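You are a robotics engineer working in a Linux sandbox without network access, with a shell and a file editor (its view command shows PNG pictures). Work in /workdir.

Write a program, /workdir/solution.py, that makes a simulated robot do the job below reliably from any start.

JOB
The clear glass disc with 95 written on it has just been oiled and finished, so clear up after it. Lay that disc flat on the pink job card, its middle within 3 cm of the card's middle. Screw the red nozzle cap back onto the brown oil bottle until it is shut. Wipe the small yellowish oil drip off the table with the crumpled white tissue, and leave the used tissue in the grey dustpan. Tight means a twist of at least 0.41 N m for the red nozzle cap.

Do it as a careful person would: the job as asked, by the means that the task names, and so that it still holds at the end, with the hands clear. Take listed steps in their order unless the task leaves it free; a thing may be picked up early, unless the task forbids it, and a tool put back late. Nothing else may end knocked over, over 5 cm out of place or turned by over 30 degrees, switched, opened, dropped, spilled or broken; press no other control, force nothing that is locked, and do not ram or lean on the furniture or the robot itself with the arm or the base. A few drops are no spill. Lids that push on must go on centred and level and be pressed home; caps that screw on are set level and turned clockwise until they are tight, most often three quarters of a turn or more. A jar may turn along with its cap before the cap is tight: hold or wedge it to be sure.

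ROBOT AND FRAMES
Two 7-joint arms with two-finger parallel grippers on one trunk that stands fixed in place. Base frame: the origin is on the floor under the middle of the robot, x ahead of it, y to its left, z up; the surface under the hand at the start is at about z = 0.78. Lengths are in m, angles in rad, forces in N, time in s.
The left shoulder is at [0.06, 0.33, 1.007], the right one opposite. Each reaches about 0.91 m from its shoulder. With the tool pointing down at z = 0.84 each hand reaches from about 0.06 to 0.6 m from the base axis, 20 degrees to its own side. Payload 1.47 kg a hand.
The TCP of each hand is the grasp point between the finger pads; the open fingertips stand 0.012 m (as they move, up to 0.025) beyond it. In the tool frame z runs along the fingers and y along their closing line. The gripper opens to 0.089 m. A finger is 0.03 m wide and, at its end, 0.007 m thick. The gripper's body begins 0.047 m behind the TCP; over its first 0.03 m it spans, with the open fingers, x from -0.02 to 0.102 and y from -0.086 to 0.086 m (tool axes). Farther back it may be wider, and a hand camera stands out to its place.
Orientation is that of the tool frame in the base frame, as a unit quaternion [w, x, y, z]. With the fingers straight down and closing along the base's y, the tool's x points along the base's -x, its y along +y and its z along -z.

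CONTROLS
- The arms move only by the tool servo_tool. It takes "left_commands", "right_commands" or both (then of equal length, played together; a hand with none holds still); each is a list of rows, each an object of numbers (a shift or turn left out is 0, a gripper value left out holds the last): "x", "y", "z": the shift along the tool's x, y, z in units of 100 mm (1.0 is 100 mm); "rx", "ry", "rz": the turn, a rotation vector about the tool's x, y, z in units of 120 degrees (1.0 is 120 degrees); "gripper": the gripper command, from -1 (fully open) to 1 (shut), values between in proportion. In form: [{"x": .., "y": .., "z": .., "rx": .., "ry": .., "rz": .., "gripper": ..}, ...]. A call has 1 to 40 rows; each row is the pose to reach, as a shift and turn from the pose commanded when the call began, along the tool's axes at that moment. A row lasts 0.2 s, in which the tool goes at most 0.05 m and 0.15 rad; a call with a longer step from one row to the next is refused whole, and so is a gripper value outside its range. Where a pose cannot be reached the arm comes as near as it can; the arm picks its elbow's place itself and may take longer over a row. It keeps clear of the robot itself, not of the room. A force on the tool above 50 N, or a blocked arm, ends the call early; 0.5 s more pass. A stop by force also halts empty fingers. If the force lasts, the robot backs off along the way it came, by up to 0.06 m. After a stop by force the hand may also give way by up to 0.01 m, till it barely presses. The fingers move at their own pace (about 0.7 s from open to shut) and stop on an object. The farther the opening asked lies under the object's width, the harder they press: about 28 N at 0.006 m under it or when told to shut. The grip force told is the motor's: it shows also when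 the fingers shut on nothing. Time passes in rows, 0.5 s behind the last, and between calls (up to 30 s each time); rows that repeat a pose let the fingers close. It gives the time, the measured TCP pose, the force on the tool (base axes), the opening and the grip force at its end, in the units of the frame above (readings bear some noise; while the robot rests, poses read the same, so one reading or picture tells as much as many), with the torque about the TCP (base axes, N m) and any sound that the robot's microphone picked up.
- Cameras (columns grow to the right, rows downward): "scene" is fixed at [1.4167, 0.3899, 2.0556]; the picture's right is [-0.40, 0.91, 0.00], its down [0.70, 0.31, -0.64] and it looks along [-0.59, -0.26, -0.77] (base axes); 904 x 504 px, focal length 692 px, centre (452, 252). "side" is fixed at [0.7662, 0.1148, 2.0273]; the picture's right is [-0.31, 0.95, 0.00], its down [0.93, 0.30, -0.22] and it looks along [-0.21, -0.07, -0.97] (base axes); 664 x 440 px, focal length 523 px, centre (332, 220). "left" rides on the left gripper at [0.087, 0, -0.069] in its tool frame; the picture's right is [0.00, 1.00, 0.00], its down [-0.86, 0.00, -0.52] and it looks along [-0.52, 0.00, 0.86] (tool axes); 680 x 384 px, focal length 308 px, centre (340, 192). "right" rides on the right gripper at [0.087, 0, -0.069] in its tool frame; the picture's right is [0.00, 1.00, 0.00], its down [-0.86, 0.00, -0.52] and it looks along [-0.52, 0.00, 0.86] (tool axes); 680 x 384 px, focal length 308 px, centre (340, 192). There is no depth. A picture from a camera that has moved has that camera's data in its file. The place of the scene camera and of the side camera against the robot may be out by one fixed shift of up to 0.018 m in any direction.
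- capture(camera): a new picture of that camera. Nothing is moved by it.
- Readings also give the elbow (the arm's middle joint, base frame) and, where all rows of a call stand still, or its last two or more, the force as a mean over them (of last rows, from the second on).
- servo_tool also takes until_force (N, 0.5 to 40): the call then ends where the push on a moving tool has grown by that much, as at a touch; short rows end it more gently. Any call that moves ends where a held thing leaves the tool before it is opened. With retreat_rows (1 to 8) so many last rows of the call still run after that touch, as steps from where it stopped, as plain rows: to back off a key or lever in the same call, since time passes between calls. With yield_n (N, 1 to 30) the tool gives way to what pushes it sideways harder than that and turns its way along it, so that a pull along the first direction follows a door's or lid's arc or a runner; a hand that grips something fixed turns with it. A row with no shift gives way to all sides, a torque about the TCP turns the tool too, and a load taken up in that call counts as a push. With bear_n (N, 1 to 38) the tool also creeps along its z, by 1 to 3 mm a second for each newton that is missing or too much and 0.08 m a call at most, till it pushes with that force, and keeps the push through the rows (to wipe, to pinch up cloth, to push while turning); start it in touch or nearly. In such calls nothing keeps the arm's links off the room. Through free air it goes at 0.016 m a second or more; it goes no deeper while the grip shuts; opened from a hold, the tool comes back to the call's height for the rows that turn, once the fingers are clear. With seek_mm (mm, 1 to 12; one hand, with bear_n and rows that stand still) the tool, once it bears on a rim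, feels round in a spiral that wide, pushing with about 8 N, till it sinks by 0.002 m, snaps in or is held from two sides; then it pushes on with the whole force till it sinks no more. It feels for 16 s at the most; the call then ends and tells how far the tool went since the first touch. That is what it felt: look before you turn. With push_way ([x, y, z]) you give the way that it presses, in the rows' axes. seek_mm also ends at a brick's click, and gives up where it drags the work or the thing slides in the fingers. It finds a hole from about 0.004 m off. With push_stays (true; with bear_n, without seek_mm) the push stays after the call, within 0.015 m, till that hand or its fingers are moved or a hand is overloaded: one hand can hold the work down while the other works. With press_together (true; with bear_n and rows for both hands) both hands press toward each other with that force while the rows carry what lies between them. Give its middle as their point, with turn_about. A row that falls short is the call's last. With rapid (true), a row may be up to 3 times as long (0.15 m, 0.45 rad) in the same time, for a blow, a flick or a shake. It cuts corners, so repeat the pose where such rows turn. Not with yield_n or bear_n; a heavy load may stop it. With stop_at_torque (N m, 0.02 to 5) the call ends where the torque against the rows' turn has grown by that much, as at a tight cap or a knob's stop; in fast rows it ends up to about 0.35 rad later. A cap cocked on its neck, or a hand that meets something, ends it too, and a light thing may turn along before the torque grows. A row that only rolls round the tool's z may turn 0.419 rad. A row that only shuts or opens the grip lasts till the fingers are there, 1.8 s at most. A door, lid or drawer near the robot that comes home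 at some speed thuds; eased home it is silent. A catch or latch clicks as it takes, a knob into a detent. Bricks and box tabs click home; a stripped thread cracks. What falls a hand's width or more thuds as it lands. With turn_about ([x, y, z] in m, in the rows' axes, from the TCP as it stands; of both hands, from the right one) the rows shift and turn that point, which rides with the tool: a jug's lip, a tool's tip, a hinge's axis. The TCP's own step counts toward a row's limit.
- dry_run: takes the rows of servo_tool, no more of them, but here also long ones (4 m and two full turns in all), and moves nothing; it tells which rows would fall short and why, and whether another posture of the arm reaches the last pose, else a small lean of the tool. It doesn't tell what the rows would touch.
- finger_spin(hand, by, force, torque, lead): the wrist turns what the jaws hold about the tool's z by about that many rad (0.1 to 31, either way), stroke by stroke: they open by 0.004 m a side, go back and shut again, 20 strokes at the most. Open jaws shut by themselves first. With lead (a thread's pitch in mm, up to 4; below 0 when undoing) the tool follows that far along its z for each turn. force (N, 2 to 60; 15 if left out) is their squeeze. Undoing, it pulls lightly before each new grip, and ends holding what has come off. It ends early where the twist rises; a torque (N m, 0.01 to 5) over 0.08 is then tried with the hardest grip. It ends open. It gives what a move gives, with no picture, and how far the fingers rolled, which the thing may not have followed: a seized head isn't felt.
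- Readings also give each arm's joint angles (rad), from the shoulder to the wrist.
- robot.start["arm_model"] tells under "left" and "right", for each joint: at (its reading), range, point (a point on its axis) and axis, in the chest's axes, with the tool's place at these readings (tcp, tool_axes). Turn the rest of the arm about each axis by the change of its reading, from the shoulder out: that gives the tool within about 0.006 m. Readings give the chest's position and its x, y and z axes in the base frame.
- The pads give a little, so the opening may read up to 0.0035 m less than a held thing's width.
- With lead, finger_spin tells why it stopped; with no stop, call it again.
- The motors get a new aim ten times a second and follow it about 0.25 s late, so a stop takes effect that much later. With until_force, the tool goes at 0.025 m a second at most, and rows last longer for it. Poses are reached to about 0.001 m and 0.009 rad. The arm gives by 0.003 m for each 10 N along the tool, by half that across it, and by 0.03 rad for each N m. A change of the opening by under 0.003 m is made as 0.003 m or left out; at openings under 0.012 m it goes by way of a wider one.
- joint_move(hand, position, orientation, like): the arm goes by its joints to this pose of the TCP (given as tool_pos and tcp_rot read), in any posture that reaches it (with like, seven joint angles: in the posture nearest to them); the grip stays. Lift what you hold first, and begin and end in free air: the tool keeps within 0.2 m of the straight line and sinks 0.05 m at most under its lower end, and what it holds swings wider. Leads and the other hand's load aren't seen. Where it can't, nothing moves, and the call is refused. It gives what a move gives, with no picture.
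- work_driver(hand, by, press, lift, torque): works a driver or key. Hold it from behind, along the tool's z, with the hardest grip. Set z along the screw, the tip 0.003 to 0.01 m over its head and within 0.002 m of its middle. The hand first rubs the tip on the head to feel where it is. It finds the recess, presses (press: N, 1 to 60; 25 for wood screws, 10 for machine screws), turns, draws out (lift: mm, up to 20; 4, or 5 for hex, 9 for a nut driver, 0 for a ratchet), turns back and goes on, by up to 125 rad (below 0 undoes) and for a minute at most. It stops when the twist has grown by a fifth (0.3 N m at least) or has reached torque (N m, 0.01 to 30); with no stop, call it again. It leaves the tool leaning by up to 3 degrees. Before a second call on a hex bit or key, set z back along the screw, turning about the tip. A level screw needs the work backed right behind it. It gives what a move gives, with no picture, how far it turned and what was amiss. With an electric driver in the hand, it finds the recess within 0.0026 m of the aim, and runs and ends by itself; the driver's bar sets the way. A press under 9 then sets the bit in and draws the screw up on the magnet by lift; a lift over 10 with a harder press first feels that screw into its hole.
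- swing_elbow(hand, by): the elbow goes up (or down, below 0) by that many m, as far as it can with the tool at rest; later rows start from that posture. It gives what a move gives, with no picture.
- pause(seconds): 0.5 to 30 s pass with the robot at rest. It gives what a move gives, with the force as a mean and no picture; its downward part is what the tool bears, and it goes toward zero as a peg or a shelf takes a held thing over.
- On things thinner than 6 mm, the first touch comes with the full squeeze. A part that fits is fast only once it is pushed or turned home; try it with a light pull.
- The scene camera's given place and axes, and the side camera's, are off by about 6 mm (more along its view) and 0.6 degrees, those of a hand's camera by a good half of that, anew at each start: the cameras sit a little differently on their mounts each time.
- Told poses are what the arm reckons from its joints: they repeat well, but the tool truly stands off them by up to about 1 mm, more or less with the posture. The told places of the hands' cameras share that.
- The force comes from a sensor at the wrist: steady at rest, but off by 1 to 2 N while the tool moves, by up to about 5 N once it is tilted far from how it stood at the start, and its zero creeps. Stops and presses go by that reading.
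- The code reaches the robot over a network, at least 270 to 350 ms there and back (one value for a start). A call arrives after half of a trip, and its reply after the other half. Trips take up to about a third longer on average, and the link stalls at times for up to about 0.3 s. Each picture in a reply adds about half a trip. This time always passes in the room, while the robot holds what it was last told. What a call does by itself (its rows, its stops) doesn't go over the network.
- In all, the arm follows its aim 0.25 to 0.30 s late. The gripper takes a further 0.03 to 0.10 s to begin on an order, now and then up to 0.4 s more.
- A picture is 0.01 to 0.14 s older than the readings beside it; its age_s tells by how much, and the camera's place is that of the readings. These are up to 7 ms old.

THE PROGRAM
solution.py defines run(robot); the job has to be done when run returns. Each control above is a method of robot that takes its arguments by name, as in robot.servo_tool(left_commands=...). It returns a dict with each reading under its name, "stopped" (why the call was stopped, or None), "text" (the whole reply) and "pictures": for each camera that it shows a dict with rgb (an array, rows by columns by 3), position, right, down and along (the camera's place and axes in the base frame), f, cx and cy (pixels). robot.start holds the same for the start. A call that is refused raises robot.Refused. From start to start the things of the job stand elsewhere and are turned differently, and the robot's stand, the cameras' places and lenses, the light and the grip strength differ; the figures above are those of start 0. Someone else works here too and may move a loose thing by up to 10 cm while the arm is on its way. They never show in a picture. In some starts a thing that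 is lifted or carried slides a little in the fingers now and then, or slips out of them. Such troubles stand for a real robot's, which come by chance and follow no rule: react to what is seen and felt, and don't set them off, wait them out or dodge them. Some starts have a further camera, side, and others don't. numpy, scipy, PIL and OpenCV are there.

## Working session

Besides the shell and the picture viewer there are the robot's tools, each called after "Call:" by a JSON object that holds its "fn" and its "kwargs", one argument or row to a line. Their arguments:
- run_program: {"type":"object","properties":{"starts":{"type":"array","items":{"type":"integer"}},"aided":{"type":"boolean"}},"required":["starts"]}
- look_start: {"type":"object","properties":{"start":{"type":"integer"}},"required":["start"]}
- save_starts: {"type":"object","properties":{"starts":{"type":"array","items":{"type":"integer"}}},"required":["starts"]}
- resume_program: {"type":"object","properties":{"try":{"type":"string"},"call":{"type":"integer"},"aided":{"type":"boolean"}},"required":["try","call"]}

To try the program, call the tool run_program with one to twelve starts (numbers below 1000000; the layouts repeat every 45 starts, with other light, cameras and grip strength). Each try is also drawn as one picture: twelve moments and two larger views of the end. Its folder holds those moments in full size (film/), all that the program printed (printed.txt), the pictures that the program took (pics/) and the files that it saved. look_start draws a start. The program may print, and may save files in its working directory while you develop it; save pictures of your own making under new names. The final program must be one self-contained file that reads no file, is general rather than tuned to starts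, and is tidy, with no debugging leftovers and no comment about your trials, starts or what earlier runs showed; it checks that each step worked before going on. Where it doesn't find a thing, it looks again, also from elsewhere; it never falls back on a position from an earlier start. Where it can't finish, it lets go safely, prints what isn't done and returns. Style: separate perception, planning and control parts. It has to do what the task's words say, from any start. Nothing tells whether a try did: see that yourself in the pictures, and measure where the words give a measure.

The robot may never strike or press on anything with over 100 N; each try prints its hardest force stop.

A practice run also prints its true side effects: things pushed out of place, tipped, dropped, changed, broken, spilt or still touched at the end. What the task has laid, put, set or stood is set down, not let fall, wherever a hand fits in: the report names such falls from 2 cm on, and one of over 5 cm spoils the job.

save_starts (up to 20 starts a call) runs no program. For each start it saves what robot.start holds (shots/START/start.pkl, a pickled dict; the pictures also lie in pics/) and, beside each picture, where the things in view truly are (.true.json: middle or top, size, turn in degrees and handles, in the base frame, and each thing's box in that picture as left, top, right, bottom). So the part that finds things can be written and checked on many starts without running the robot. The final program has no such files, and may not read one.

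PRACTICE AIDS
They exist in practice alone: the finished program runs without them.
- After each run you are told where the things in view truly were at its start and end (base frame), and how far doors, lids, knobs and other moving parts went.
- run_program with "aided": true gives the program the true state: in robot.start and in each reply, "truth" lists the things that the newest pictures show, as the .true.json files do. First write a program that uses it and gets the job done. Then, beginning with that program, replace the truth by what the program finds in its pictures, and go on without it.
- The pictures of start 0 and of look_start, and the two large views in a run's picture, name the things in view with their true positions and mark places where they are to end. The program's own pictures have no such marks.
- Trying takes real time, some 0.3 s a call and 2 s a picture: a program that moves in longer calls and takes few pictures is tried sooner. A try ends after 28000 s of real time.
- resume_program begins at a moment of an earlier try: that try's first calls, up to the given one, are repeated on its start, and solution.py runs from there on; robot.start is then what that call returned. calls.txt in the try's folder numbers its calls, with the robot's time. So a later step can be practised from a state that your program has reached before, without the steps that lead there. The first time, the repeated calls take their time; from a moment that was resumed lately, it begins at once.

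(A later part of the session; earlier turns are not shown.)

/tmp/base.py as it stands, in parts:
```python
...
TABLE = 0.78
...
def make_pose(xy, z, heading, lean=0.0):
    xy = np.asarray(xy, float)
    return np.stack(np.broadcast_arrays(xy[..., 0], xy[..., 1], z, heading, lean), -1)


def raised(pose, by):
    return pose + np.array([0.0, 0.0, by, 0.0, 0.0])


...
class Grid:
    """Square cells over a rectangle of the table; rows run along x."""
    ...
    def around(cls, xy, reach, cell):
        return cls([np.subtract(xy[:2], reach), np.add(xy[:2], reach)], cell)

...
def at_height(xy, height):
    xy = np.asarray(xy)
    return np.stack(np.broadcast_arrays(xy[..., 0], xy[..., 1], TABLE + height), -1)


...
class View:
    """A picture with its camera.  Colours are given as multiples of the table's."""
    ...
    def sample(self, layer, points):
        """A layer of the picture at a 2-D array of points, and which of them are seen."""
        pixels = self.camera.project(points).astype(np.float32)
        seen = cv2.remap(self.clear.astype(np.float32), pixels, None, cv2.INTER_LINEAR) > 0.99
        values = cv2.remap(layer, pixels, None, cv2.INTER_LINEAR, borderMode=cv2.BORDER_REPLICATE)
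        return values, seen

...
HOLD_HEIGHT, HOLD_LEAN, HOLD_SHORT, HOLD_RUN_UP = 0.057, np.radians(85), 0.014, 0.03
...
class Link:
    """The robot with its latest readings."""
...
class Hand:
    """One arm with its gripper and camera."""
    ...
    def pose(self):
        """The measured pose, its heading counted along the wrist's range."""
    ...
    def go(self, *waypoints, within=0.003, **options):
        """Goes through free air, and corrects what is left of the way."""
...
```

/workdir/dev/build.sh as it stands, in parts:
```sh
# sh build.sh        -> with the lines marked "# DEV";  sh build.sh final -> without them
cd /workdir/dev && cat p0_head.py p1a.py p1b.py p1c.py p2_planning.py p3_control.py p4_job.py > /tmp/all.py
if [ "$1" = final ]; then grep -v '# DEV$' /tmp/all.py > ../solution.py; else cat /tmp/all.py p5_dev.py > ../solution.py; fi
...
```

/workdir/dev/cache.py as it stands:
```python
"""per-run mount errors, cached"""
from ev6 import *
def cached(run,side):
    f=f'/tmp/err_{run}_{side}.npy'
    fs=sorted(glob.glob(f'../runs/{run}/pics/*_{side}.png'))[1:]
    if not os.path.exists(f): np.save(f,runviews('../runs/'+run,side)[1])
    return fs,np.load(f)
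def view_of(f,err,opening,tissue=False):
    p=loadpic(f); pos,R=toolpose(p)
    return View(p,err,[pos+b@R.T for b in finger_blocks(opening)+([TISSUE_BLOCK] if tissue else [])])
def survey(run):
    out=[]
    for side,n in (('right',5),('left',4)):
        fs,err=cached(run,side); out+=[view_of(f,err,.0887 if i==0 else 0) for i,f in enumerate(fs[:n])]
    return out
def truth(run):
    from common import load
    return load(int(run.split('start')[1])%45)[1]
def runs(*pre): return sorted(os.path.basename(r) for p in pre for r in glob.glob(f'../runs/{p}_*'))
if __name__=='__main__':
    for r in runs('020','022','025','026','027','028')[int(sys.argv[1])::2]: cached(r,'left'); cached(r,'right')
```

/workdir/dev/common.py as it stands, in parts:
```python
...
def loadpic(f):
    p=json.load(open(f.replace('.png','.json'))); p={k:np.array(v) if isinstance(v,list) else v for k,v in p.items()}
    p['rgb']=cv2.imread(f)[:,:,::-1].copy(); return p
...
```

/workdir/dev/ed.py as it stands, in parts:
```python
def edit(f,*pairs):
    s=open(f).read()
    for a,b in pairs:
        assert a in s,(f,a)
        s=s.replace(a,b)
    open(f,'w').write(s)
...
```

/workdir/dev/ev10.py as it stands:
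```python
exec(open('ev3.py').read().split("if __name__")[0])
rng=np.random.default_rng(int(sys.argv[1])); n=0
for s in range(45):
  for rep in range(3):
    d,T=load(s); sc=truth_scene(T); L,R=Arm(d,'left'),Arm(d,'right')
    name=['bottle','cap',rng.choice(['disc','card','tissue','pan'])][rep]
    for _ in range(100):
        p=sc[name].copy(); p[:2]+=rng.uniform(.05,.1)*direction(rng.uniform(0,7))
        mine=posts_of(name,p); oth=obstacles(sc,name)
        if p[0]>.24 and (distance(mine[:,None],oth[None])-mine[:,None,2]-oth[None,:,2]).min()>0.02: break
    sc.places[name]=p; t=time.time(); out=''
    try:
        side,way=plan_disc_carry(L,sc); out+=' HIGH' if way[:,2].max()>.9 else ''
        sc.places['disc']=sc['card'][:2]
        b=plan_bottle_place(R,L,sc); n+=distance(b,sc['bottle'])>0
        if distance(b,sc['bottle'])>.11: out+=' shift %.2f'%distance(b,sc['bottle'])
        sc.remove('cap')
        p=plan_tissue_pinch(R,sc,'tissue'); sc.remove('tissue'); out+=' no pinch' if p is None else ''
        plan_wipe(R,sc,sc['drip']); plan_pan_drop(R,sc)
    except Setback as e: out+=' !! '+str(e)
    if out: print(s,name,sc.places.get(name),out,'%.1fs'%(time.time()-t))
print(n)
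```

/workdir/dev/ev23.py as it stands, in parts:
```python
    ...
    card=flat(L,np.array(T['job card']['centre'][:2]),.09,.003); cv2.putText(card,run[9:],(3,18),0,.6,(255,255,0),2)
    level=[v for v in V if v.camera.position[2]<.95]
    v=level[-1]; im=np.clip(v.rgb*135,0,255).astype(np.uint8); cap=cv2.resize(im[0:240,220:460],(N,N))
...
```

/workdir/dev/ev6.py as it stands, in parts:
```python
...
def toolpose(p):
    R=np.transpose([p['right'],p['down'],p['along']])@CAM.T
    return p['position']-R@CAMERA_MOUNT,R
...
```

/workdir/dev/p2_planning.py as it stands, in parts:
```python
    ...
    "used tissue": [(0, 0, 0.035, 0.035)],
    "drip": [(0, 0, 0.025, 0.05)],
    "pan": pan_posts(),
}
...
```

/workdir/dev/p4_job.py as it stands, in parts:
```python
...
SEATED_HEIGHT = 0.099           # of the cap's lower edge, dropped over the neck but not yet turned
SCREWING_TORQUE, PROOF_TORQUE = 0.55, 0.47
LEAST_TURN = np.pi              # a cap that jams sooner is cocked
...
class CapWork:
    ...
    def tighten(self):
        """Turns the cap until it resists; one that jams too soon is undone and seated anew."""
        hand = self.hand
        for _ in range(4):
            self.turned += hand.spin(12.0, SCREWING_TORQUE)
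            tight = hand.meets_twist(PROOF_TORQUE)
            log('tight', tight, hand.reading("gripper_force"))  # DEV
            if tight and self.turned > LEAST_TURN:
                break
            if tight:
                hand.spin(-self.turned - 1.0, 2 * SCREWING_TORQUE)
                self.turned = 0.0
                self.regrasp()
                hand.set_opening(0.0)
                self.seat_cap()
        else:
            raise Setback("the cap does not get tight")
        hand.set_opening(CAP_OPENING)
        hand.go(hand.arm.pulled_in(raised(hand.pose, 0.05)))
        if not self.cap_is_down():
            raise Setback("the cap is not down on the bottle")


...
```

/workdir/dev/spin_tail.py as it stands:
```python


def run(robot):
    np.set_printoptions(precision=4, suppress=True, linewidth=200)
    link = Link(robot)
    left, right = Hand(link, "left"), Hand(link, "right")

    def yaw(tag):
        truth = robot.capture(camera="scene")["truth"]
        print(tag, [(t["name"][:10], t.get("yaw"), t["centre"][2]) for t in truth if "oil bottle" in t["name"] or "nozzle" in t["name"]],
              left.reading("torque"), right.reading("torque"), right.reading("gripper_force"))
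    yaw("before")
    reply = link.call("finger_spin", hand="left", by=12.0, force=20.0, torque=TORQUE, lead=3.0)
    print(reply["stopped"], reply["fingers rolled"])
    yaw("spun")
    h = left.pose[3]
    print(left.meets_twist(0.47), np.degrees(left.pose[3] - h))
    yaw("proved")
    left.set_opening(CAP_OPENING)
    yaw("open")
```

Call:
{"fn": "resume_program", "kwargs": {
  "try": "033_start174",
  "call": 87,
  "aided": true
}}

```text
start 174: the program ran to its end; ended at 202 s after 8 calls; force stops 0; side effects: oil bottle is still touched; picture: runs/037_start174/film.png
truly, at the start (base frame, m): seamed glass disc middle [0.339, 0.222, 0.782], turned 19.0 degrees; job card middle [0.348, 0.462, 0.781], turned 151.0 degrees; oil bottle middle [0.689, 0.241, 0.834], turned -13.0 degrees; crumpled tissue middle [0.484, -0.25, 0.796], its own corners [[0.455, -0.225, 0.78], [0.461, -0.279, 0.792], [0.506, -0.27, 0.78], [0.51, -0.24, 0.79]], 26% lying open; dustpan top [0.867, -0.152, 0.785], turned -128.0 degrees; red nozzle cap middle [0.49, 0.34, 0.802], turned -90.0 degrees; curled sandpaper middle [0.571, -0.082, 0.801], its own corners [[0.608, -0.107, 0.83], [0.533, -0.06, 0.83], [0.542, -0.044, 0.81], [0.618, -0.09, 0.809]], 36% lying open
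truly, at the end (base frame, m): seamed glass disc middle [0.349, 0.462, 0.785], turned 12.0 degrees; job card middle [0.349, 0.462, 0.781], turned 151.0 degrees; oil bottle middle [0.688, 0.241, 0.834], turned -27.0 degrees; crumpled tissue middle [0.484, -0.25, 0.796], its own corners [[0.455, -0.225, 0.78], [0.461, -0.279, 0.792], [0.506, -0.27, 0.78], [0.51, -0.24, 0.79]], 26% lying open; dustpan top [0.867, -0.152, 0.785], turned -128.0 degrees; red nozzle cap middle [0.689, 0.241, 0.898], turned -43.0 degrees; curled sandpaper middle [0.859, 0.206, 0.804], its own corners [[0.901, 0.252, 0.83], [0.819, 0.157, 0.83], [0.806, 0.169, 0.809], [0.888, 0.263, 0.809]], 32% lying open; thread end middle [0.853, 0.081, 0.781]; curled sandpaper middle [0.571, -0.082, 0.801], its own corners [[0.608, -0.107, 0.83], [0.533, -0.06, 0.83], [0.542, -0.044, 0.81], [0.618, -0.09, 0.809]], 36% lying open; paint marker middle [0.71, 0.66, 0.789], turned -15.0 degrees; dustpan middle [0.891, -0.122, 0.812], turned -128.0 degrees
before [('oil bottle', -13.0, 0.834), ('red nozzle', -126.0, 0.901)] [-0.02  0.    0.  ] [ 0.   -0.04 -0.04] 27.5
the twist at the wrist rose to the torque asked for 4.573
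spun [('oil bottle', -26.0, 0.834), ('red nozzle', -43.0, 0.898)] [-0.04  0.03 -0.01] [-0.01 -0.06 -0.03] 27.7
True -1.1517613481232354
proved [('oil bottle', -27.0, 0.834), ('red nozzle', -44.0, 0.898)] [-0.14 -0.05  0.12] [ 0.04 -0.03 -0.12] 27.9
open [('oil bottle', -27.0, 0.834), ('red nozzle', -43.0, 0.898)] [-0.04 -0.04  0.  ] [ 0.   -0.05 -0.01] 27.4
```

```bash
cd /workdir/dev; (cat /tmp/base.py spin_tail.py; echo "TORQUE = 0.3") > ../solution.py
```

```text
(no output)
```

Call:
{"fn": "resume_program", "kwargs": {
  "try": "033_start174",
  "call": 87,
  "aided": true
}}

```text
start 174: the program ran to its end; ended at 202 s after 8 calls; force stops 0; side effects: oil bottle is still touched; picture: runs/038_start174/film.png
truly, at the start (base frame, m): seamed glass disc middle [0.339, 0.222, 0.782], turned 19.0 degrees; job card middle [0.348, 0.462, 0.781], turned 151.0 degrees; oil bottle middle [0.689, 0.241, 0.834], turned -13.0 degrees; crumpled tissue middle [0.484, -0.25, 0.796], its own corners [[0.455, -0.225, 0.78], [0.461, -0.279, 0.792], [0.506, -0.27, 0.78], [0.51, -0.24, 0.79]], 26% lying open; dustpan top [0.867, -0.152, 0.785], turned -128.0 degrees; red nozzle cap middle [0.49, 0.34, 0.802], turned -90.0 degrees; curled sandpaper middle [0.571, -0.082, 0.801], its own corners [[0.608, -0.107, 0.83], [0.533, -0.06, 0.83], [0.542, -0.044, 0.81], [0.618, -0.09, 0.809]], 36% lying open
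truly, at the end (base frame, m): seamed glass disc middle [0.349, 0.462, 0.785], turned 12.0 degrees; job card middle [0.349, 0.462, 0.781], turned 151.0 degrees; oil bottle middle [0.687, 0.241, 0.834], turned -21.0 degrees; crumpled tissue middle [0.484, -0.25, 0.796], its own corners [[0.455, -0.225, 0.78], [0.461, -0.279, 0.792], [0.506, -0.27, 0.78], [0.51, -0.24, 0.79]], 26% lying open; dustpan top [0.867, -0.152, 0.785], turned -128.0 degrees; red nozzle cap middle [0.688, 0.241, 0.898], turned -32.0 degrees; curled sandpaper middle [0.859, 0.206, 0.804], its own corners [[0.901, 0.252, 0.83], [0.819, 0.157, 0.83], [0.806, 0.169, 0.809], [0.888, 0.263, 0.809]], 32% lying open; thread end middle [0.853, 0.081, 0.781]; curled sandpaper middle [0.571, -0.082, 0.801], its own corners [[0.608, -0.107, 0.83], [0.533, -0.06, 0.83], [0.542, -0.044, 0.81], [0.618, -0.09, 0.809]], 36% lying open; white string middle [1.066, 0.21, 0.781]; paint marker middle [0.71, 0.66, 0.789], turned -15.0 degrees; dustpan middle [0.891, -0.122, 0.812], turned -128.0 degrees
before [('oil bottle', -13.0, 0.834), ('red nozzle', -126.0, 0.901)] [-0.02  0.    0.  ] [ 0.   -0.04 -0.04] 27.5
the twist at the wrist rose to the torque asked for 4.136
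spun [('oil bottle', -20.0, 0.834), ('red nozzle', -31.0, 0.898)] [-0.06  0.04  0.  ] [ 0.02 -0.12 -0.01] 26.6
True -1.3802242363184252
proved [('oil bottle', -22.0, 0.834), ('red nozzle', -32.0, 0.898)] [-0.14 -0.04  0.07] [ 0.   -0.02 -0.08] 26.5
open [('oil bottle', -21.0, 0.834), ('red nozzle', -32.0, 0.898)] [-0.07 -0.05  0.  ] [-0.01 -0.06  0.  ] 26.3
```

```bash
cd /workdir/dev; python3 - <<'EOF'
from ed import edit
edit('p4_job.py',('SCREWING_TORQUE, PROOF_TORQUE = 0.55, 0.47','SCREWING_TORQUE, PROOF_TORQUE, UNDOING_TORQUE = 0.5, 0.47, 1.1'),
('2 * SCREWING_TORQUE','UNDOING_TORQUE'))
edit('p2_planning.py',('''    "drip": [(0, 0, 0.025, 0.05)],
''','''    "drip": [(0, 0, 0.025, 0.05)],      # tall, so that nothing passes close over it
'''))
EOF
sh build.sh final; python3 unused.py | grep -v ' [xy]$'; cp ../solution.py final_v2.py; for s in 1 2; do python3 ev10.py $s | tail -4; done
```

```text
34 bottle [0.73 0.35]  shift 0.13 3.5s
36 cap None  shift 0.13 5.0s
36 card [ 0.35  0.42 -2.5 ]  shift 0.13 3.7s
50
34 cap None  shift 0.17 6.6s
35 bottle [0.3  0.26]  HIGH 3.5s
36 disc [0.28 0.4 ]  shift 0.13 4.3s
51
```

Call:
{"fn": "run_program", "kwargs": {
  "starts": [185,186,188,189,195,196,203,206,207,209,215,226]
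}}

```text
start 185: the program ran to its end; ended at 288 s after 113 calls; force stops 0; side effects: none; picture: runs/039_start185/film.png
truly, at the start (base frame, m): seamed glass disc middle [0.328, 0.063, 0.782], turned 159.0 degrees; job card middle [0.356, 0.454, 0.781], turned -15.0 degrees; oil bottle middle [0.593, 0.063, 0.834], turned -82.0 degrees; crumpled tissue middle [0.484, -0.35, 0.796], its own corners [[0.455, -0.325, 0.78], [0.461, -0.379, 0.792], [0.506, -0.37, 0.78], [0.51, -0.34, 0.79]], 26% lying open; dustpan top [0.885, -0.205, 0.785], turned -57.0 degrees; red nozzle cap middle [0.49, 0.24, 0.802], turned -90.0 degrees; curled sandpaper middle [0.571, -0.182, 0.801], its own corners [[0.608, -0.207, 0.83], [0.533, -0.16, 0.83], [0.542, -0.144, 0.81], [0.617, -0.19, 0.809]], 36% lying open
truly, at the end (base frame, m): seamed glass disc middle [0.357, 0.451, 0.785], turned 158.0 degrees; job card middle [0.356, 0.454, 0.781], turned -15.0 degrees; oil bottle middle [0.592, 0.063, 0.834], turned -76.0 degrees; crumpled tissue middle [0.879, -0.227, 0.789], its own corners [[0.848, -0.218, 0.786], [0.869, -0.248, 0.785], [0.898, -0.226, 0.791], [0.887, -0.214, 0.786]], 14% lying open; dustpan top [0.885, -0.205, 0.785], turned -57.0 degrees; half grindstone middle [0.601, -0.635, 0.796], turned -90.0 degrees
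truly, parts that move: tape hook slides from 0 (shut) to 46 (open) mm: -0 at the start, -0 to -0 on the way, -0 at the end
All done.

start 186: the program ran to its end; ended at 281 s after 114 calls; force stops 0; side effects: none; picture: runs/039_start186/film.png
truly, at the start (base frame, m): seamed glass disc middle [0.356, -0.048, 0.782], turned 1.0 degrees; job card middle [0.242, 0.228, 0.781], turned -31.0 degrees; oil bottle middle [0.487, 0.062, 0.834], turned -121.0 degrees; crumpled tissue middle [0.484, -0.35, 0.796], its own corners [[0.455, -0.325, 0.78], [0.461, -0.379, 0.792], [0.506, -0.37, 0.78], [0.51, -0.34, 0.79]], 26% lying open; dustpan top [0.885, -0.152, 0.786], turned 162.0 degrees; red nozzle cap middle [0.49, 0.24, 0.802], turned -90.0 degrees; curled sandpaper middle [0.571, -0.182, 0.801], its own corners [[0.608, -0.207, 0.83], [0.533, -0.16, 0.83], [0.542, -0.144, 0.81], [0.618, -0.19, 0.809]], 36% lying open
truly, at the end (base frame, m): seamed glass disc middle [0.242, 0.228, 0.785], turned 0.0 degrees; job card middle [0.242, 0.228, 0.781], turned -31.0 degrees; oil bottle middle [0.485, 0.061, 0.834], turned -137.0 degrees; crumpled tissue middle [0.876, -0.136, 0.79], its own corners [[0.839, -0.135, 0.789], [0.875, -0.152, 0.785], [0.903, -0.138, 0.793], [0.884, -0.121, 0.79]], 14% lying open; dustpan top [0.885, -0.152, 0.786], turned 162.0 degrees; half grindstone middle [0.601, -0.635, 0.796], turned -90.0 degrees
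All done.

start 188: the program ran to its end; ended at 343 s after 141 calls; force stops 0; side effects: none; picture: runs/039_start188/film.png
truly, at the start (base frame, m): seamed glass disc middle [0.358, 0.059, 0.782], turned 94.0 degrees; job card middle [0.342, 0.203, 0.781], turned -96.0 degrees; oil bottle middle [0.73, 0.19, 0.834], turned 167.0 degrees; crumpled tissue middle [0.534, -0.3, 0.796], its own corners [[0.505, -0.275, 0.78], [0.511, -0.329, 0.792], [0.556, -0.32, 0.78], [0.56, -0.29, 0.79]], 26% lying open; dustpan top [0.867, -0.115, 0.785], turned -154.0 degrees; red nozzle cap middle [0.54, 0.29, 0.802], turned -90.0 degrees; curled sandpaper middle [0.621, -0.132, 0.801], its own corners [[0.658, -0.157, 0.83], [0.583, -0.11, 0.83], [0.592, -0.094, 0.81], [0.668, -0.14, 0.809]], 36% lying open
truly, at the end (base frame, m): seamed glass disc middle [0.343, 0.203, 0.785], turned 94.0 degrees; job card middle [0.342, 0.203, 0.781], turned -96.0 degrees; oil bottle middle [0.73, 0.189, 0.834], turned 155.0 degrees; crumpled tissue middle [0.866, -0.107, 0.787], its own corners [[0.837, -0.091, 0.802], [0.853, -0.129, 0.789], [0.89, -0.106, 0.787], [0.877, -0.094, 0.786]], 17% lying open; dustpan top [0.867, -0.115, 0.785], turned -154.0 degrees; half grindstone middle [0.651, -0.585, 0.796], turned -90.0 degrees
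All done.

start 189: the program ran to its end; ended at 279 s after 114 calls; force stops 0; side effects: none; picture: runs/039_start189/film.png
truly, at the start (base frame, m): seamed glass disc middle [0.251, 0.098, 0.782], turned 82.0 degrees; job card middle [0.345, 0.287, 0.781], turned -55.0 degrees; oil bottle middle [0.492, 0.18, 0.834], turned 90.0 degrees; crumpled tissue middle [0.484, -0.3, 0.796], its own corners [[0.455, -0.275, 0.78], [0.461, -0.329, 0.792], [0.506, -0.32, 0.78], [0.51, -0.29, 0.79]], 26% lying open; dustpan top [0.909, -0.117, 0.785], turned 118.0 degrees; red nozzle cap middle [0.49, 0.29, 0.802], turned -90.0 degrees; curled sandpaper middle [0.571, -0.132, 0.801], its own corners [[0.608, -0.157, 0.83], [0.533, -0.11, 0.83], [0.542, -0.094, 0.81], [0.618, -0.14, 0.809]], 36% lying open
truly, at the end (base frame, m): seamed glass disc middle [0.346, 0.284, 0.785], turned 82.0 degrees; job card middle [0.345, 0.287, 0.781], turned -55.0 degrees; oil bottle middle [0.493, 0.18, 0.834], turned 88.0 degrees; crumpled tissue middle [0.889, -0.111, 0.789], its own corners [[0.861, -0.092, 0.787], [0.873, -0.128, 0.787], [0.914, -0.122, 0.787], [0.904, -0.102, 0.789]], 18% lying open; dustpan top [0.909, -0.117, 0.785], turned 118.0 degrees; half grindstone middle [0.601, -0.585, 0.796], turned -90.0 degrees; blue bottle cap middle [0.438, -0.91, 0.953], turned -70.0 degrees; red nozzle cap middle [0.493, 0.18, 0.897], turned 41.0 degrees
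All done.

start 195: the program ran to its end; ended at 293 s after 112 calls; force stops 0; side effects: none; picture: runs/039_start195/film.png
truly, at the start (base frame, m): seamed glass disc middle [0.296, 0.301, 0.782], turned -62.0 degrees; job card middle [0.23, 0.448, 0.781], turned 60.0 degrees; oil bottle middle [0.603, 0.016, 0.834], turned -13.0 degrees; crumpled tissue middle [0.484, -0.3, 0.796], its own corners [[0.455, -0.275, 0.78], [0.461, -0.329, 0.792], [0.506, -0.32, 0.78], [0.51, -0.29, 0.79]], 26% lying open; dustpan top [0.953, -0.246, 0.785], turned 7.0 degrees; curled sandpaper middle [0.571, -0.132, 0.801], its own corners [[0.608, -0.157, 0.83], [0.533, -0.11, 0.83], [0.542, -0.094, 0.81], [0.618, -0.14, 0.809]], 36% lying open; red nozzle cap middle [0.49, 0.29, 0.802], turned -90.0 degrees
truly, at the end (base frame, m): seamed glass disc middle [0.228, 0.45, 0.785], turned -62.0 degrees; job card middle [0.23, 0.448, 0.781], turned 60.0 degrees; oil bottle middle [0.602, 0.016, 0.834], turned -28.0 degrees; crumpled tissue middle [0.941, -0.242, 0.788], its own corners [[0.91, -0.231, 0.79], [0.922, -0.263, 0.797], [0.966, -0.251, 0.791], [0.956, -0.229, 0.787]], 19% lying open; dustpan top [0.953, -0.246, 0.785], turned 7.0 degrees; half grindstone middle [0.601, -0.585, 0.796], turned -90.0 degrees; blue bottle cap middle [0.438, -0.91, 0.953], turned -70.0 degrees
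truly, parts that move: tape hook slides from 0 (shut) to 46 (open) mm: -0 at the start, -0 to -0 on the way, -0 at the end
All done.

start 196: the program ran to its end; ended at 267 s after 112 calls; force stops 0; side effects: none; picture: runs/039_start196/film.png
truly, at the start (base frame, m): seamed glass disc middle [0.409, 0.055, 0.782], turned 58.0 degrees; job card middle [0.325, 0.336, 0.781], turned -172.0 degrees; oil bottle middle [0.554, 0.237, 0.834], turned 134.0 degrees; crumpled tissue middle [0.484, -0.25, 0.796], its own corners [[0.455, -0.225, 0.78], [0.461, -0.279, 0.792], [0.506, -0.27, 0.78], [0.51, -0.24, 0.79]], 26% lying open; dustpan top [0.827, -0.171, 0.785], turned -113.0 degrees; curled sandpaper middle [0.571, -0.082, 0.801], its own corners [[0.608, -0.107, 0.83], [0.533, -0.06, 0.83], [0.542, -0.044, 0.81], [0.618, -0.09, 0.809]], 36% lying open; red nozzle cap middle [0.49, 0.34, 0.802], turned -90.0 degrees
truly, at the end (base frame, m): seamed glass disc middle [0.323, 0.339, 0.785], turned 59.0 degrees; job card middle [0.325, 0.336, 0.781], turned -172.0 degrees; oil bottle middle [0.554, 0.237, 0.834], turned 134.0 degrees; crumpled tissue middle [0.837, -0.169, 0.789], its own corners [[0.808, -0.15, 0.791], [0.82, -0.185, 0.789], [0.864, -0.171, 0.787], [0.852, -0.155, 0.791]], 16% lying open; dustpan top [0.827, -0.171, 0.785], turned -113.0 degrees; blue bottle cap middle [0.438, -0.86, 0.953], turned -70.0 degrees; half grindstone middle [0.601, -0.535, 0.796], turned -90.0 degrees; red nozzle cap middle [0.554, 0.237, 0.898], turned -3.0 degrees; water bottle middle [0.438, -0.86, 0.869], turned -70.0 degrees
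truly, parts that move: tape hook slides from 0 (shut) to 46 (open) mm: -0 at the start, -0 to -0 on the way, -0 at the end
All done.

start 203: the program ran to its end; ended at 289 s after 113 calls; force stops 0; side effects: none; picture: runs/039_start203/film.png
truly, at the start (base frame, m): seamed glass disc middle [0.379, -0.029, 0.782], turned 44.0 degrees; job card middle [0.332, 0.305, 0.781], turned 131.0 degrees; oil bottle middle [0.441, 0.123, 0.834], turned -80.0 degrees; crumpled tissue middle [0.484, -0.35, 0.796], its own corners [[0.455, -0.325, 0.78], [0.461, -0.379, 0.792], [0.506, -0.37, 0.78], [0.51, -0.34, 0.79]], 26% lying open; dustpan top [0.823, -0.2, 0.785], turned 70.0 degrees; curled sandpaper middle [0.571, -0.182, 0.801], its own corners [[0.608, -0.207, 0.83], [0.533, -0.16, 0.83], [0.542, -0.144, 0.81], [0.617, -0.19, 0.809]], 36% lying open; red nozzle cap middle [0.49, 0.24, 0.802], turned -90.0 degrees
truly, at the end (base frame, m): seamed glass disc middle [0.333, 0.307, 0.785], turned 30.0 degrees; job card middle [0.332, 0.305, 0.781], turned 131.0 degrees; oil bottle middle [0.437, 0.122, 0.834], turned -91.0 degrees; crumpled tissue middle [0.809, -0.175, 0.789], its own corners [[0.776, -0.161, 0.792], [0.794, -0.197, 0.786], [0.83, -0.182, 0.794], [0.821, -0.164, 0.786]], 15% lying open; dustpan top [0.823, -0.2, 0.785], turned 70.0 degrees; half grindstone middle [0.601, -0.635, 0.796], turned -90.0 degrees
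All done.

start 206: the program ran to its end; ended at 343 s after 144 calls; force stops 0; side effects: none; picture: runs/039_start206/film.png
truly, at the start (base frame, m): seamed glass disc middle [0.251, -0.025, 0.782], turned -150.0 degrees; job card middle [0.361, 0.4, 0.781], turned 110.0 degrees; oil bottle middle [0.364, 0.029, 0.834], turned 179.0 degrees; crumpled tissue middle [0.484, -0.3, 0.796], its own corners [[0.455, -0.275, 0.78], [0.461, -0.329, 0.792], [0.506, -0.32, 0.78], [0.51, -0.29, 0.79]], 26% lying open; dustpan top [0.88, -0.176, 0.785], turned -67.0 degrees; curled sandpaper middle [0.571, -0.132, 0.801], its own corners [[0.608, -0.157, 0.83], [0.533, -0.11, 0.83], [0.542, -0.094, 0.81], [0.618, -0.14, 0.809]], 36% lying open; red nozzle cap middle [0.49, 0.29, 0.802], turned -90.0 degrees
truly, at the end (base frame, m): seamed glass disc middle [0.362, 0.399, 0.785], turned -120.0 degrees; job card middle [0.361, 0.4, 0.781], turned 110.0 degrees; oil bottle middle [0.363, 0.029, 0.834], turned 180.0 degrees; crumpled tissue middle [0.868, -0.193, 0.79], its own corners [[0.837, -0.173, 0.789], [0.858, -0.215, 0.788], [0.894, -0.203, 0.796], [0.882, -0.179, 0.79]], 17% lying open; dustpan top [0.88, -0.176, 0.785], turned -67.0 degrees; half grindstone middle [0.601, -0.585, 0.796], turned -90.0 degrees
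truly, parts that move: tape hook slides from 0 (shut) to 46 (open) mm: -0 at the start, -0 to -0 on the way, -0 at the end
All done.

start 207: the program ran to its end; ended at 286 s after 111 calls; force stops 0; side effects: none; picture: runs/039_start207/film.png
truly, at the start (base frame, m): seamed glass disc middle [0.354, 0.056, 0.782], turned -11.0 degrees; job card middle [0.253, 0.327, 0.781], turned 14.0 degrees; oil bottle middle [0.533, 0.074, 0.834], turned 150.0 degrees; crumpled tissue middle [0.484, -0.35, 0.796], its own corners [[0.455, -0.325, 0.78], [0.461, -0.379, 0.792], [0.506, -0.37, 0.78], [0.51, -0.34, 0.79]], 26% lying open; dustpan top [0.756, -0.168, 0.785], turned 91.0 degrees; red nozzle cap middle [0.49, 0.24, 0.802], turned -90.0 degrees; curled sandpaper middle [0.571, -0.182, 0.801], its own corners [[0.608, -0.207, 0.83], [0.533, -0.16, 0.83], [0.542, -0.144, 0.81], [0.617, -0.19, 0.809]], 36% lying open; dustpan middle [0.757, -0.206, 0.812], turned 91.0 degrees
truly, at the end (base frame, m): seamed glass disc middle [0.255, 0.326, 0.785], turned -11.0 degrees; job card middle [0.253, 0.327, 0.781], turned 14.0 degrees; oil bottle middle [0.531, 0.075, 0.834], turned 139.0 degrees; crumpled tissue middle [0.737, -0.151, 0.788], its own corners [[0.706, -0.146, 0.787], [0.729, -0.17, 0.784], [0.755, -0.164, 0.784], [0.744, -0.138, 0.784]], 14% lying open; dustpan top [0.756, -0.168, 0.785], turned 91.0 degrees; half grindstone middle [0.601, -0.635, 0.796], turned -90.0 degrees
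All done.

start 209: the program ran to its end; ended at 330 s after 123 calls; force stops 0; side effects: none; picture: runs/039_start209/film.png
truly, at the start (base frame, m): seamed glass disc middle [0.227, 0.118, 0.782], turned -123.0 degrees; job card middle [0.272, 0.498, 0.781], turned -179.0 degrees; oil bottle middle [0.409, -0.079, 0.834], turned -107.0 degrees; crumpled tissue middle [0.484, -0.3, 0.796], its own corners [[0.455, -0.275, 0.78], [0.461, -0.329, 0.792], [0.506, -0.32, 0.78], [0.51, -0.29, 0.79]], 26% lying open; dustpan top [0.836, -0.133, 0.785], turned 110.0 degrees; red nozzle cap middle [0.49, 0.29, 0.802], turned -90.0 degrees; curled sandpaper middle [0.571, -0.132, 0.801], its own corners [[0.608, -0.157, 0.83], [0.533, -0.11, 0.83], [0.542, -0.094, 0.81], [0.618, -0.14, 0.809]], 36% lying open
truly, at the end (base frame, m): seamed glass disc middle [0.272, 0.498, 0.785], turned -123.0 degrees; job card middle [0.272, 0.498, 0.781], turned -179.0 degrees; oil bottle middle [0.408, -0.077, 0.834], turned -115.0 degrees; crumpled tissue middle [0.816, -0.123, 0.79], its own corners [[0.787, -0.123, 0.788], [0.805, -0.144, 0.785], [0.85, -0.121, 0.784], [0.83, -0.104, 0.787]], 15% lying open; dustpan top [0.836, -0.133, 0.785], turned 110.0 degrees; half grindstone middle [0.601, -0.585, 0.796], turned -90.0 degrees
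All done.

start 215: the program ran to its end; ended at 270 s after 111 calls; force stops 0; side effects: none; picture: runs/039_start215/film.png
truly, at the start (base frame, m): seamed glass disc middle [0.238, 0.186, 0.782], turned -12.0 degrees; job card middle [0.339, 0.437, 0.781], turned -79.0 degrees; oil bottle middle [0.37, 0.265, 0.834], turned -27.0 degrees; crumpled tissue middle [0.484, -0.3, 0.796], its own corners [[0.455, -0.275, 0.78], [0.461, -0.329, 0.792], [0.506, -0.32, 0.78], [0.51, -0.29, 0.79]], 26% lying open; dustpan top [0.856, -0.17, 0.785], turned 145.0 degrees; red nozzle cap middle [0.49, 0.29, 0.802], turned -90.0 degrees; curled sandpaper middle [0.571, -0.132, 0.801], its own corners [[0.608, -0.157, 0.83], [0.533, -0.11, 0.83], [0.542, -0.094, 0.81], [0.618, -0.14, 0.809]], 36% lying open
truly, at the end (base frame, m): seamed glass disc middle [0.339, 0.436, 0.785], turned -73.0 degrees; job card middle [0.339, 0.437, 0.781], turned -79.0 degrees; oil bottle middle [0.369, 0.265, 0.834], turned -22.0 degrees; crumpled tissue middle [0.832, -0.176, 0.787], its own corners [[0.8, -0.168, 0.793], [0.822, -0.196, 0.788], [0.859, -0.17, 0.788], [0.843, -0.163, 0.785]], 15% lying open; dustpan top [0.856, -0.17, 0.785], turned 145.0 degrees; red nozzle cap middle [0.369, 0.265, 0.898], turned 100.0 degrees; half grindstone middle [0.601, -0.585, 0.796], turned -90.0 degrees; blue bottle cap middle [0.438, -0.91, 0.953], turned -70.0 degrees
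All done.

start 226: the program ran to its end; ended at 349 s after 143 calls; force stops 0; side effects: none; picture: runs/039_start226/film.png
truly, at the start (base frame, m): seamed glass disc middle [0.392, 0.244, 0.782], turned -19.0 degrees; job card middle [0.231, 0.297, 0.781], turned -166.0 degrees; oil bottle middle [0.392, 0.06, 0.834], turned 134.0 degrees; crumpled tissue middle [0.484, -0.3, 0.796], its own corners [[0.455, -0.275, 0.78], [0.461, -0.329, 0.792], [0.506, -0.32, 0.78], [0.51, -0.29, 0.79]], 26% lying open; dustpan top [0.87, -0.09, 0.786], turned 53.0 degrees; red nozzle cap middle [0.49, 0.29, 0.802], turned -90.0 degrees; curled sandpaper middle [0.571, -0.132, 0.801], its own corners [[0.608, -0.157, 0.83], [0.533, -0.11, 0.83], [0.542, -0.094, 0.81], [0.618, -0.14, 0.809]], 36% lying open
truly, at the end (base frame, m): seamed glass disc middle [0.233, 0.297, 0.785], turned -20.0 degrees; job card middle [0.231, 0.297, 0.781], turned -166.0 degrees; oil bottle middle [0.396, 0.057, 0.834], turned 127.0 degrees; crumpled tissue middle [0.869, -0.04, 0.79], its own corners [[0.837, -0.025, 0.793], [0.857, -0.06, 0.789], [0.882, -0.039, 0.789], [0.883, -0.027, 0.791]], 14% lying open; dustpan top [0.87, -0.09, 0.786], turned 53.0 degrees; half grindstone middle [0.601, -0.585, 0.796], turned -90.0 degrees; blue bottle cap middle [0.438, -0.91, 0.953], turned -70.0 degrees
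Setback: the left hand did not get there: stopped in row 5 (left hand): the held thing left the tool; the commanded pose is now the measured one.
All done.
```

```bash
cd /workdir/dev; sed -i 's/level=\[v for v in V if v.camera.position\[2\]<.95\]/level=[v for v in V if v.camera.position[2]<.95 and v.camera.axes[2,2]>-.75]/' ev23.py; (python3 -c "
from cache import *
for r in runs('039')[::2]: cached(r,'left'); cached(r,'right')" &
python3 -c "
from cache import *
for r in runs('039')[1::2]: cached(r,'left'); cached(r,'right')"; wait); python3 ev23.py 039 0 6 | sed 's/np.float64//g'; cp m.png m1.png; python3 ev23.py 039 6 12| sed 's/np.float64//g'; cp m.png m2.png
```

```text
039_start185 cap foot [(0.0985), (0.0959)] oil [1260, 0]
039_start186 cap foot [(0.0999), (0.0964)] oil [1248, 0]
039_start188 cap foot [(0.0979), (0.0941)] oil [1244, 0]
039_start189 cap foot [(0.097), (0.0944)] oil [1252, 0]
039_start195 cap foot [(0.0978), (0.0967)] oil [1264, 0]
039_start196 cap foot [(0.0981), (0.0953)] oil [1268, 0]
039_start203 cap foot [(0.0986), (0.0954)] oil [1264, 0]
039_start206 cap foot [(0.0984), (0.0951)] oil [2172, 0]
039_start207 cap foot [(0.0982), (0.095)] oil [1264, 0]
039_start209 cap foot [(0.0986), (0.0948)] oil [1252, 356, 0]
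039_start215 cap foot [(0.0979), (0.0953)] oil [1264, 0]
039_start226 cap foot [(0.0986), (0.096)] oil [1252, 0]
```

View /workdir/dev/m1.png

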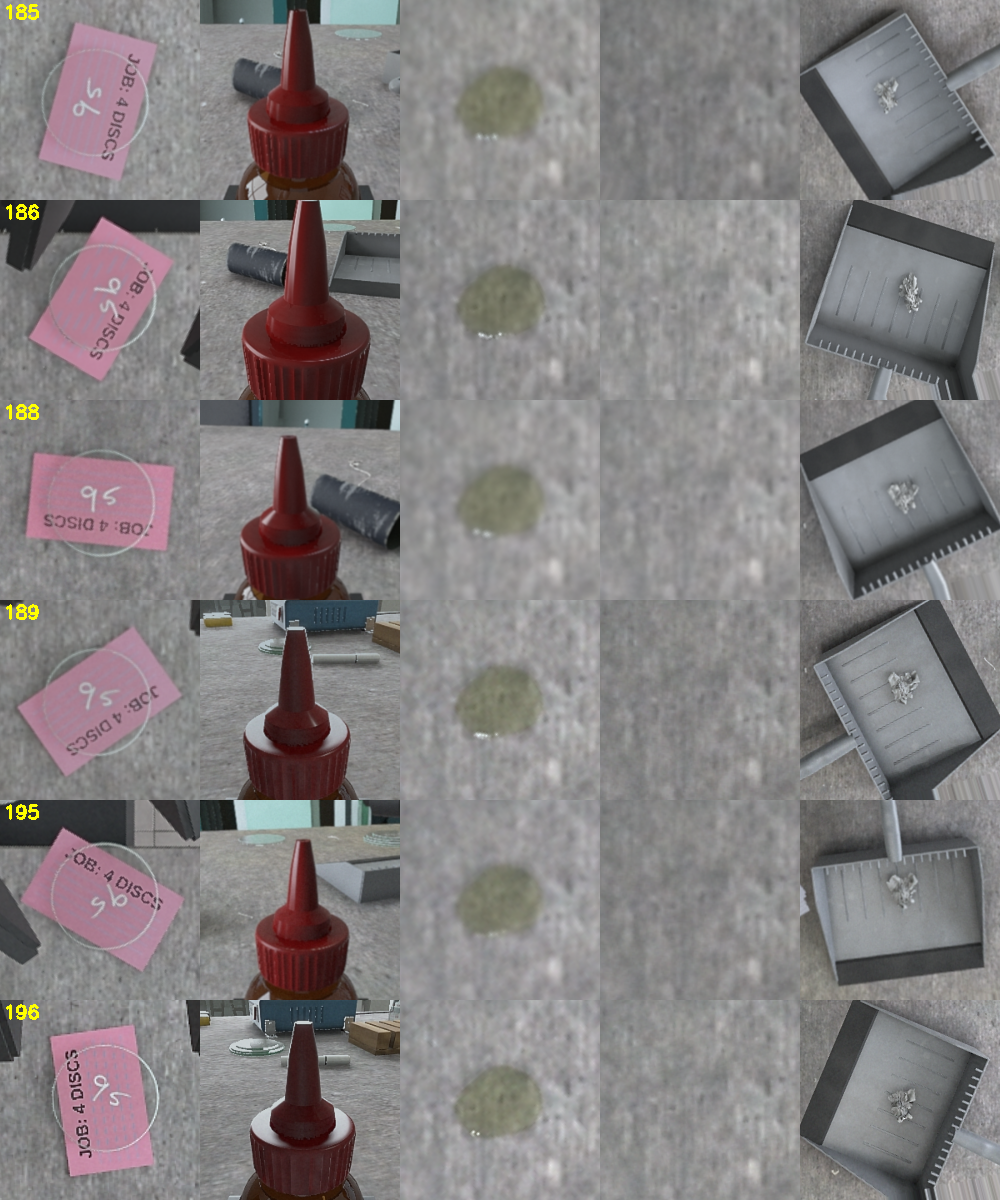

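View /workdir/dev/m2.png

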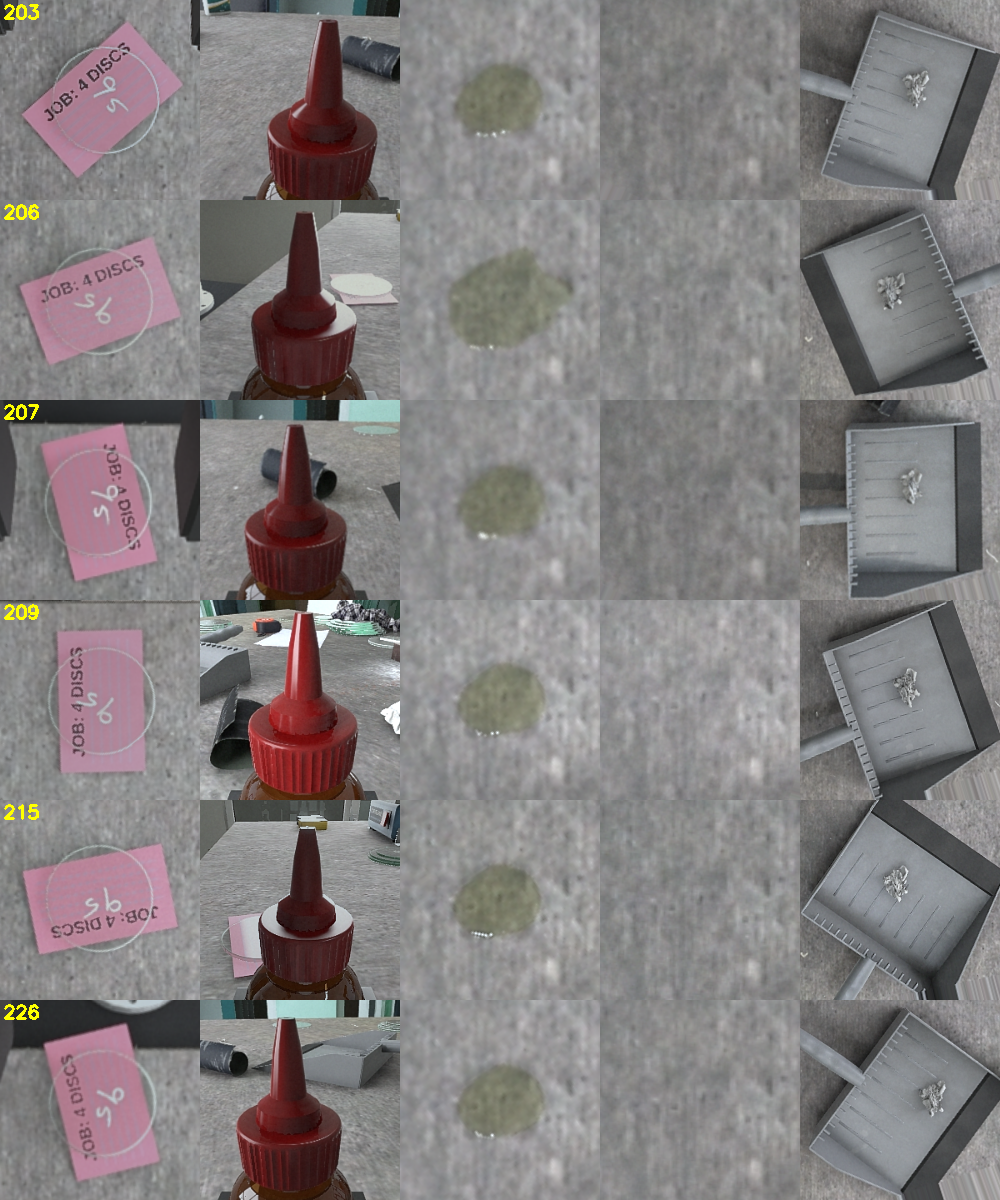

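```bash
cd /workdir/dev; cat > ev26.py <<'EOF'
from cache import *
for run in runs('033','039'):
    T=truth(run); site=np.array(T['crumpled tissue']['centre'][:2])+[-.155,.15]
    fs,err=cached(run,'right')
    P=[toolpose(loadpic(f)) for f in fs]; pos,R=[(p,R) for p,R in P if p[2]<.85 and R[2,2]>-.3][-1]
    loc=(at_height(site,0)-pos)@R
    if np.hypot(loc[1],min(max(loc[2],loc[2]+.27 if loc[2]<-.27 else 0),1))<.16: print(run,'drip in tool axes: y %.3f z %.3f'%(loc[1],loc[2]))
EOF
python3 ev26.py; sed -n 52,90p ../runs/039_start226/calls.txt | tr '\n' ';'
```

```text
033_start175 drip in tool axes: y -0.094 z -0.315
033_start177 drip in tool axes: y -0.107 z -0.372
033_start181 drip in tool axes: y -0.041 z -0.196
039_start189 drip in tool axes: y -0.068 z -0.342
039_start196 drip in tool axes: y -0.117 z -0.367
039_start206 drip in tool axes: y -0.092 z -0.177
039_start209 drip in tool axes: y 0.107 z 0.005
039_start215 drip in tool axes: y -0.014 z -0.394
52 111.3 s servo_tool;53 111.7 s capture;54 114.7 s servo_tool;55 115.0 s capture;56 117.9 s servo_tool;57 120.0 s servo_tool;58 120.4 s capture;59 126.2 s servo_tool;60 127.9 s servo_tool;61 132.0 s joint_move;62 134.3 s servo_tool;63 134.7 s capture;64 139.6 s servo_tool;65 140.0 s capture;66 142.2 s servo_tool;67 144.2 s servo_tool;68 145.3 s servo_tool;69 148.5 s servo_tool;70 148.9 s capture;71 151.9 s servo_tool;72 152.4 s capture;73 154.6 s servo_tool;74 156.7 s servo_tool;75 157.8 s servo_tool;76 159.3 s servo_tool;77 159.6 s capture;78 164.4 s servo_tool;79 165.6 s servo_tool;80 166.7 s servo_tool;81 169.2 s servo_tool;82 169.5 s capture;83 175.3 s servo_tool;84 175.7 s capture;85 177.2 s servo_tool;86 178.2 s servo_tool;87 205.4 s finger_spin;88 206.9 s servo_tool;89 208.7 s servo_tool;90 210.0 s servo_tool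;
```

View /workdir/runs/039_start226/film.png

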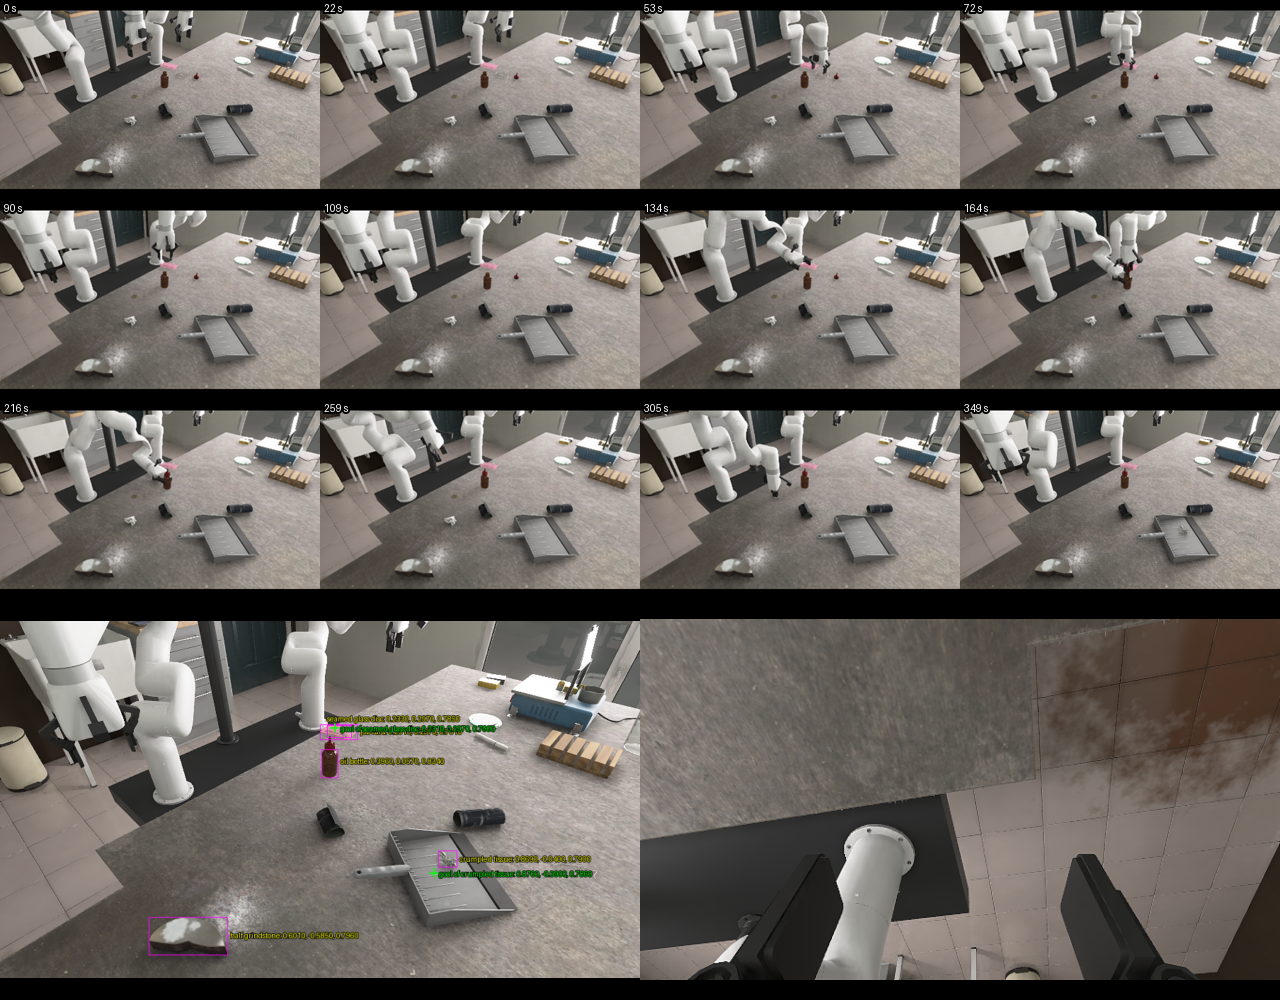

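```bash
cd /workdir/dev; sed -n 33,53p ../runs/039_start226/calls.txt | tr '\n' ';'; cp /tmp/base.py ../solution.py; cat >> ../solution.py <<'EOF'


def run(robot):
    link = Link(robot)
    right = Hand(link, "right")
    site = np.array([0.329, -0.15])
    start = right.pose

    def area(tag):
        view = View(robot.capture(camera="scene")["pictures"]["scene"])
        grid = Grid.around(site, 0.06, 0.0006)
        rgb, _ = view.sample(view.rgb, at_height(grid.xy, 0.0))
        cv2.imwrite(f"drip_{tag}.png", np.clip(rgb * 135, 0, 255).astype(np.uint8)[..., ::-1])

    for k, height in enumerate((0.01, 0.008, 0.006, 0.004, 0.002, 0.0)):
        low = make_pose(start[:2], TABLE + HOLD_HEIGHT + height, *start[3:])
        right.go(raised(low, 0.02), step=0.025)
        right.go(low, step=0.004, within=0.001)
        robot.pause(seconds=3)
        print(height, right.pose[2] - TABLE - HOLD_HEIGHT)
        right.go(start, step=0.025)
        area(f"{k}_{height}")
EOF
```

```text
33 72.5 s servo_tool;34 77.9 s servo_tool;35 78.3 s capture;36 80.9 s servo_tool;37 81.2 s capture;38 84.4 s servo_tool;39 84.8 s capture;40 88.1 s servo_tool;41 89.8 s servo_tool;42 90.2 s capture;43 92.9 s servo_tool;44 93.2 s capture;45 96.3 s servo_tool;46 97.8 s servo_tool;47 99.2 s servo_tool;48 101.5 s servo_tool;49 103.0 s servo_tool;50 104.3 s servo_tool;51 108.8 s servo_tool;52 111.3 s servo_tool;53 111.7 s capture;
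```

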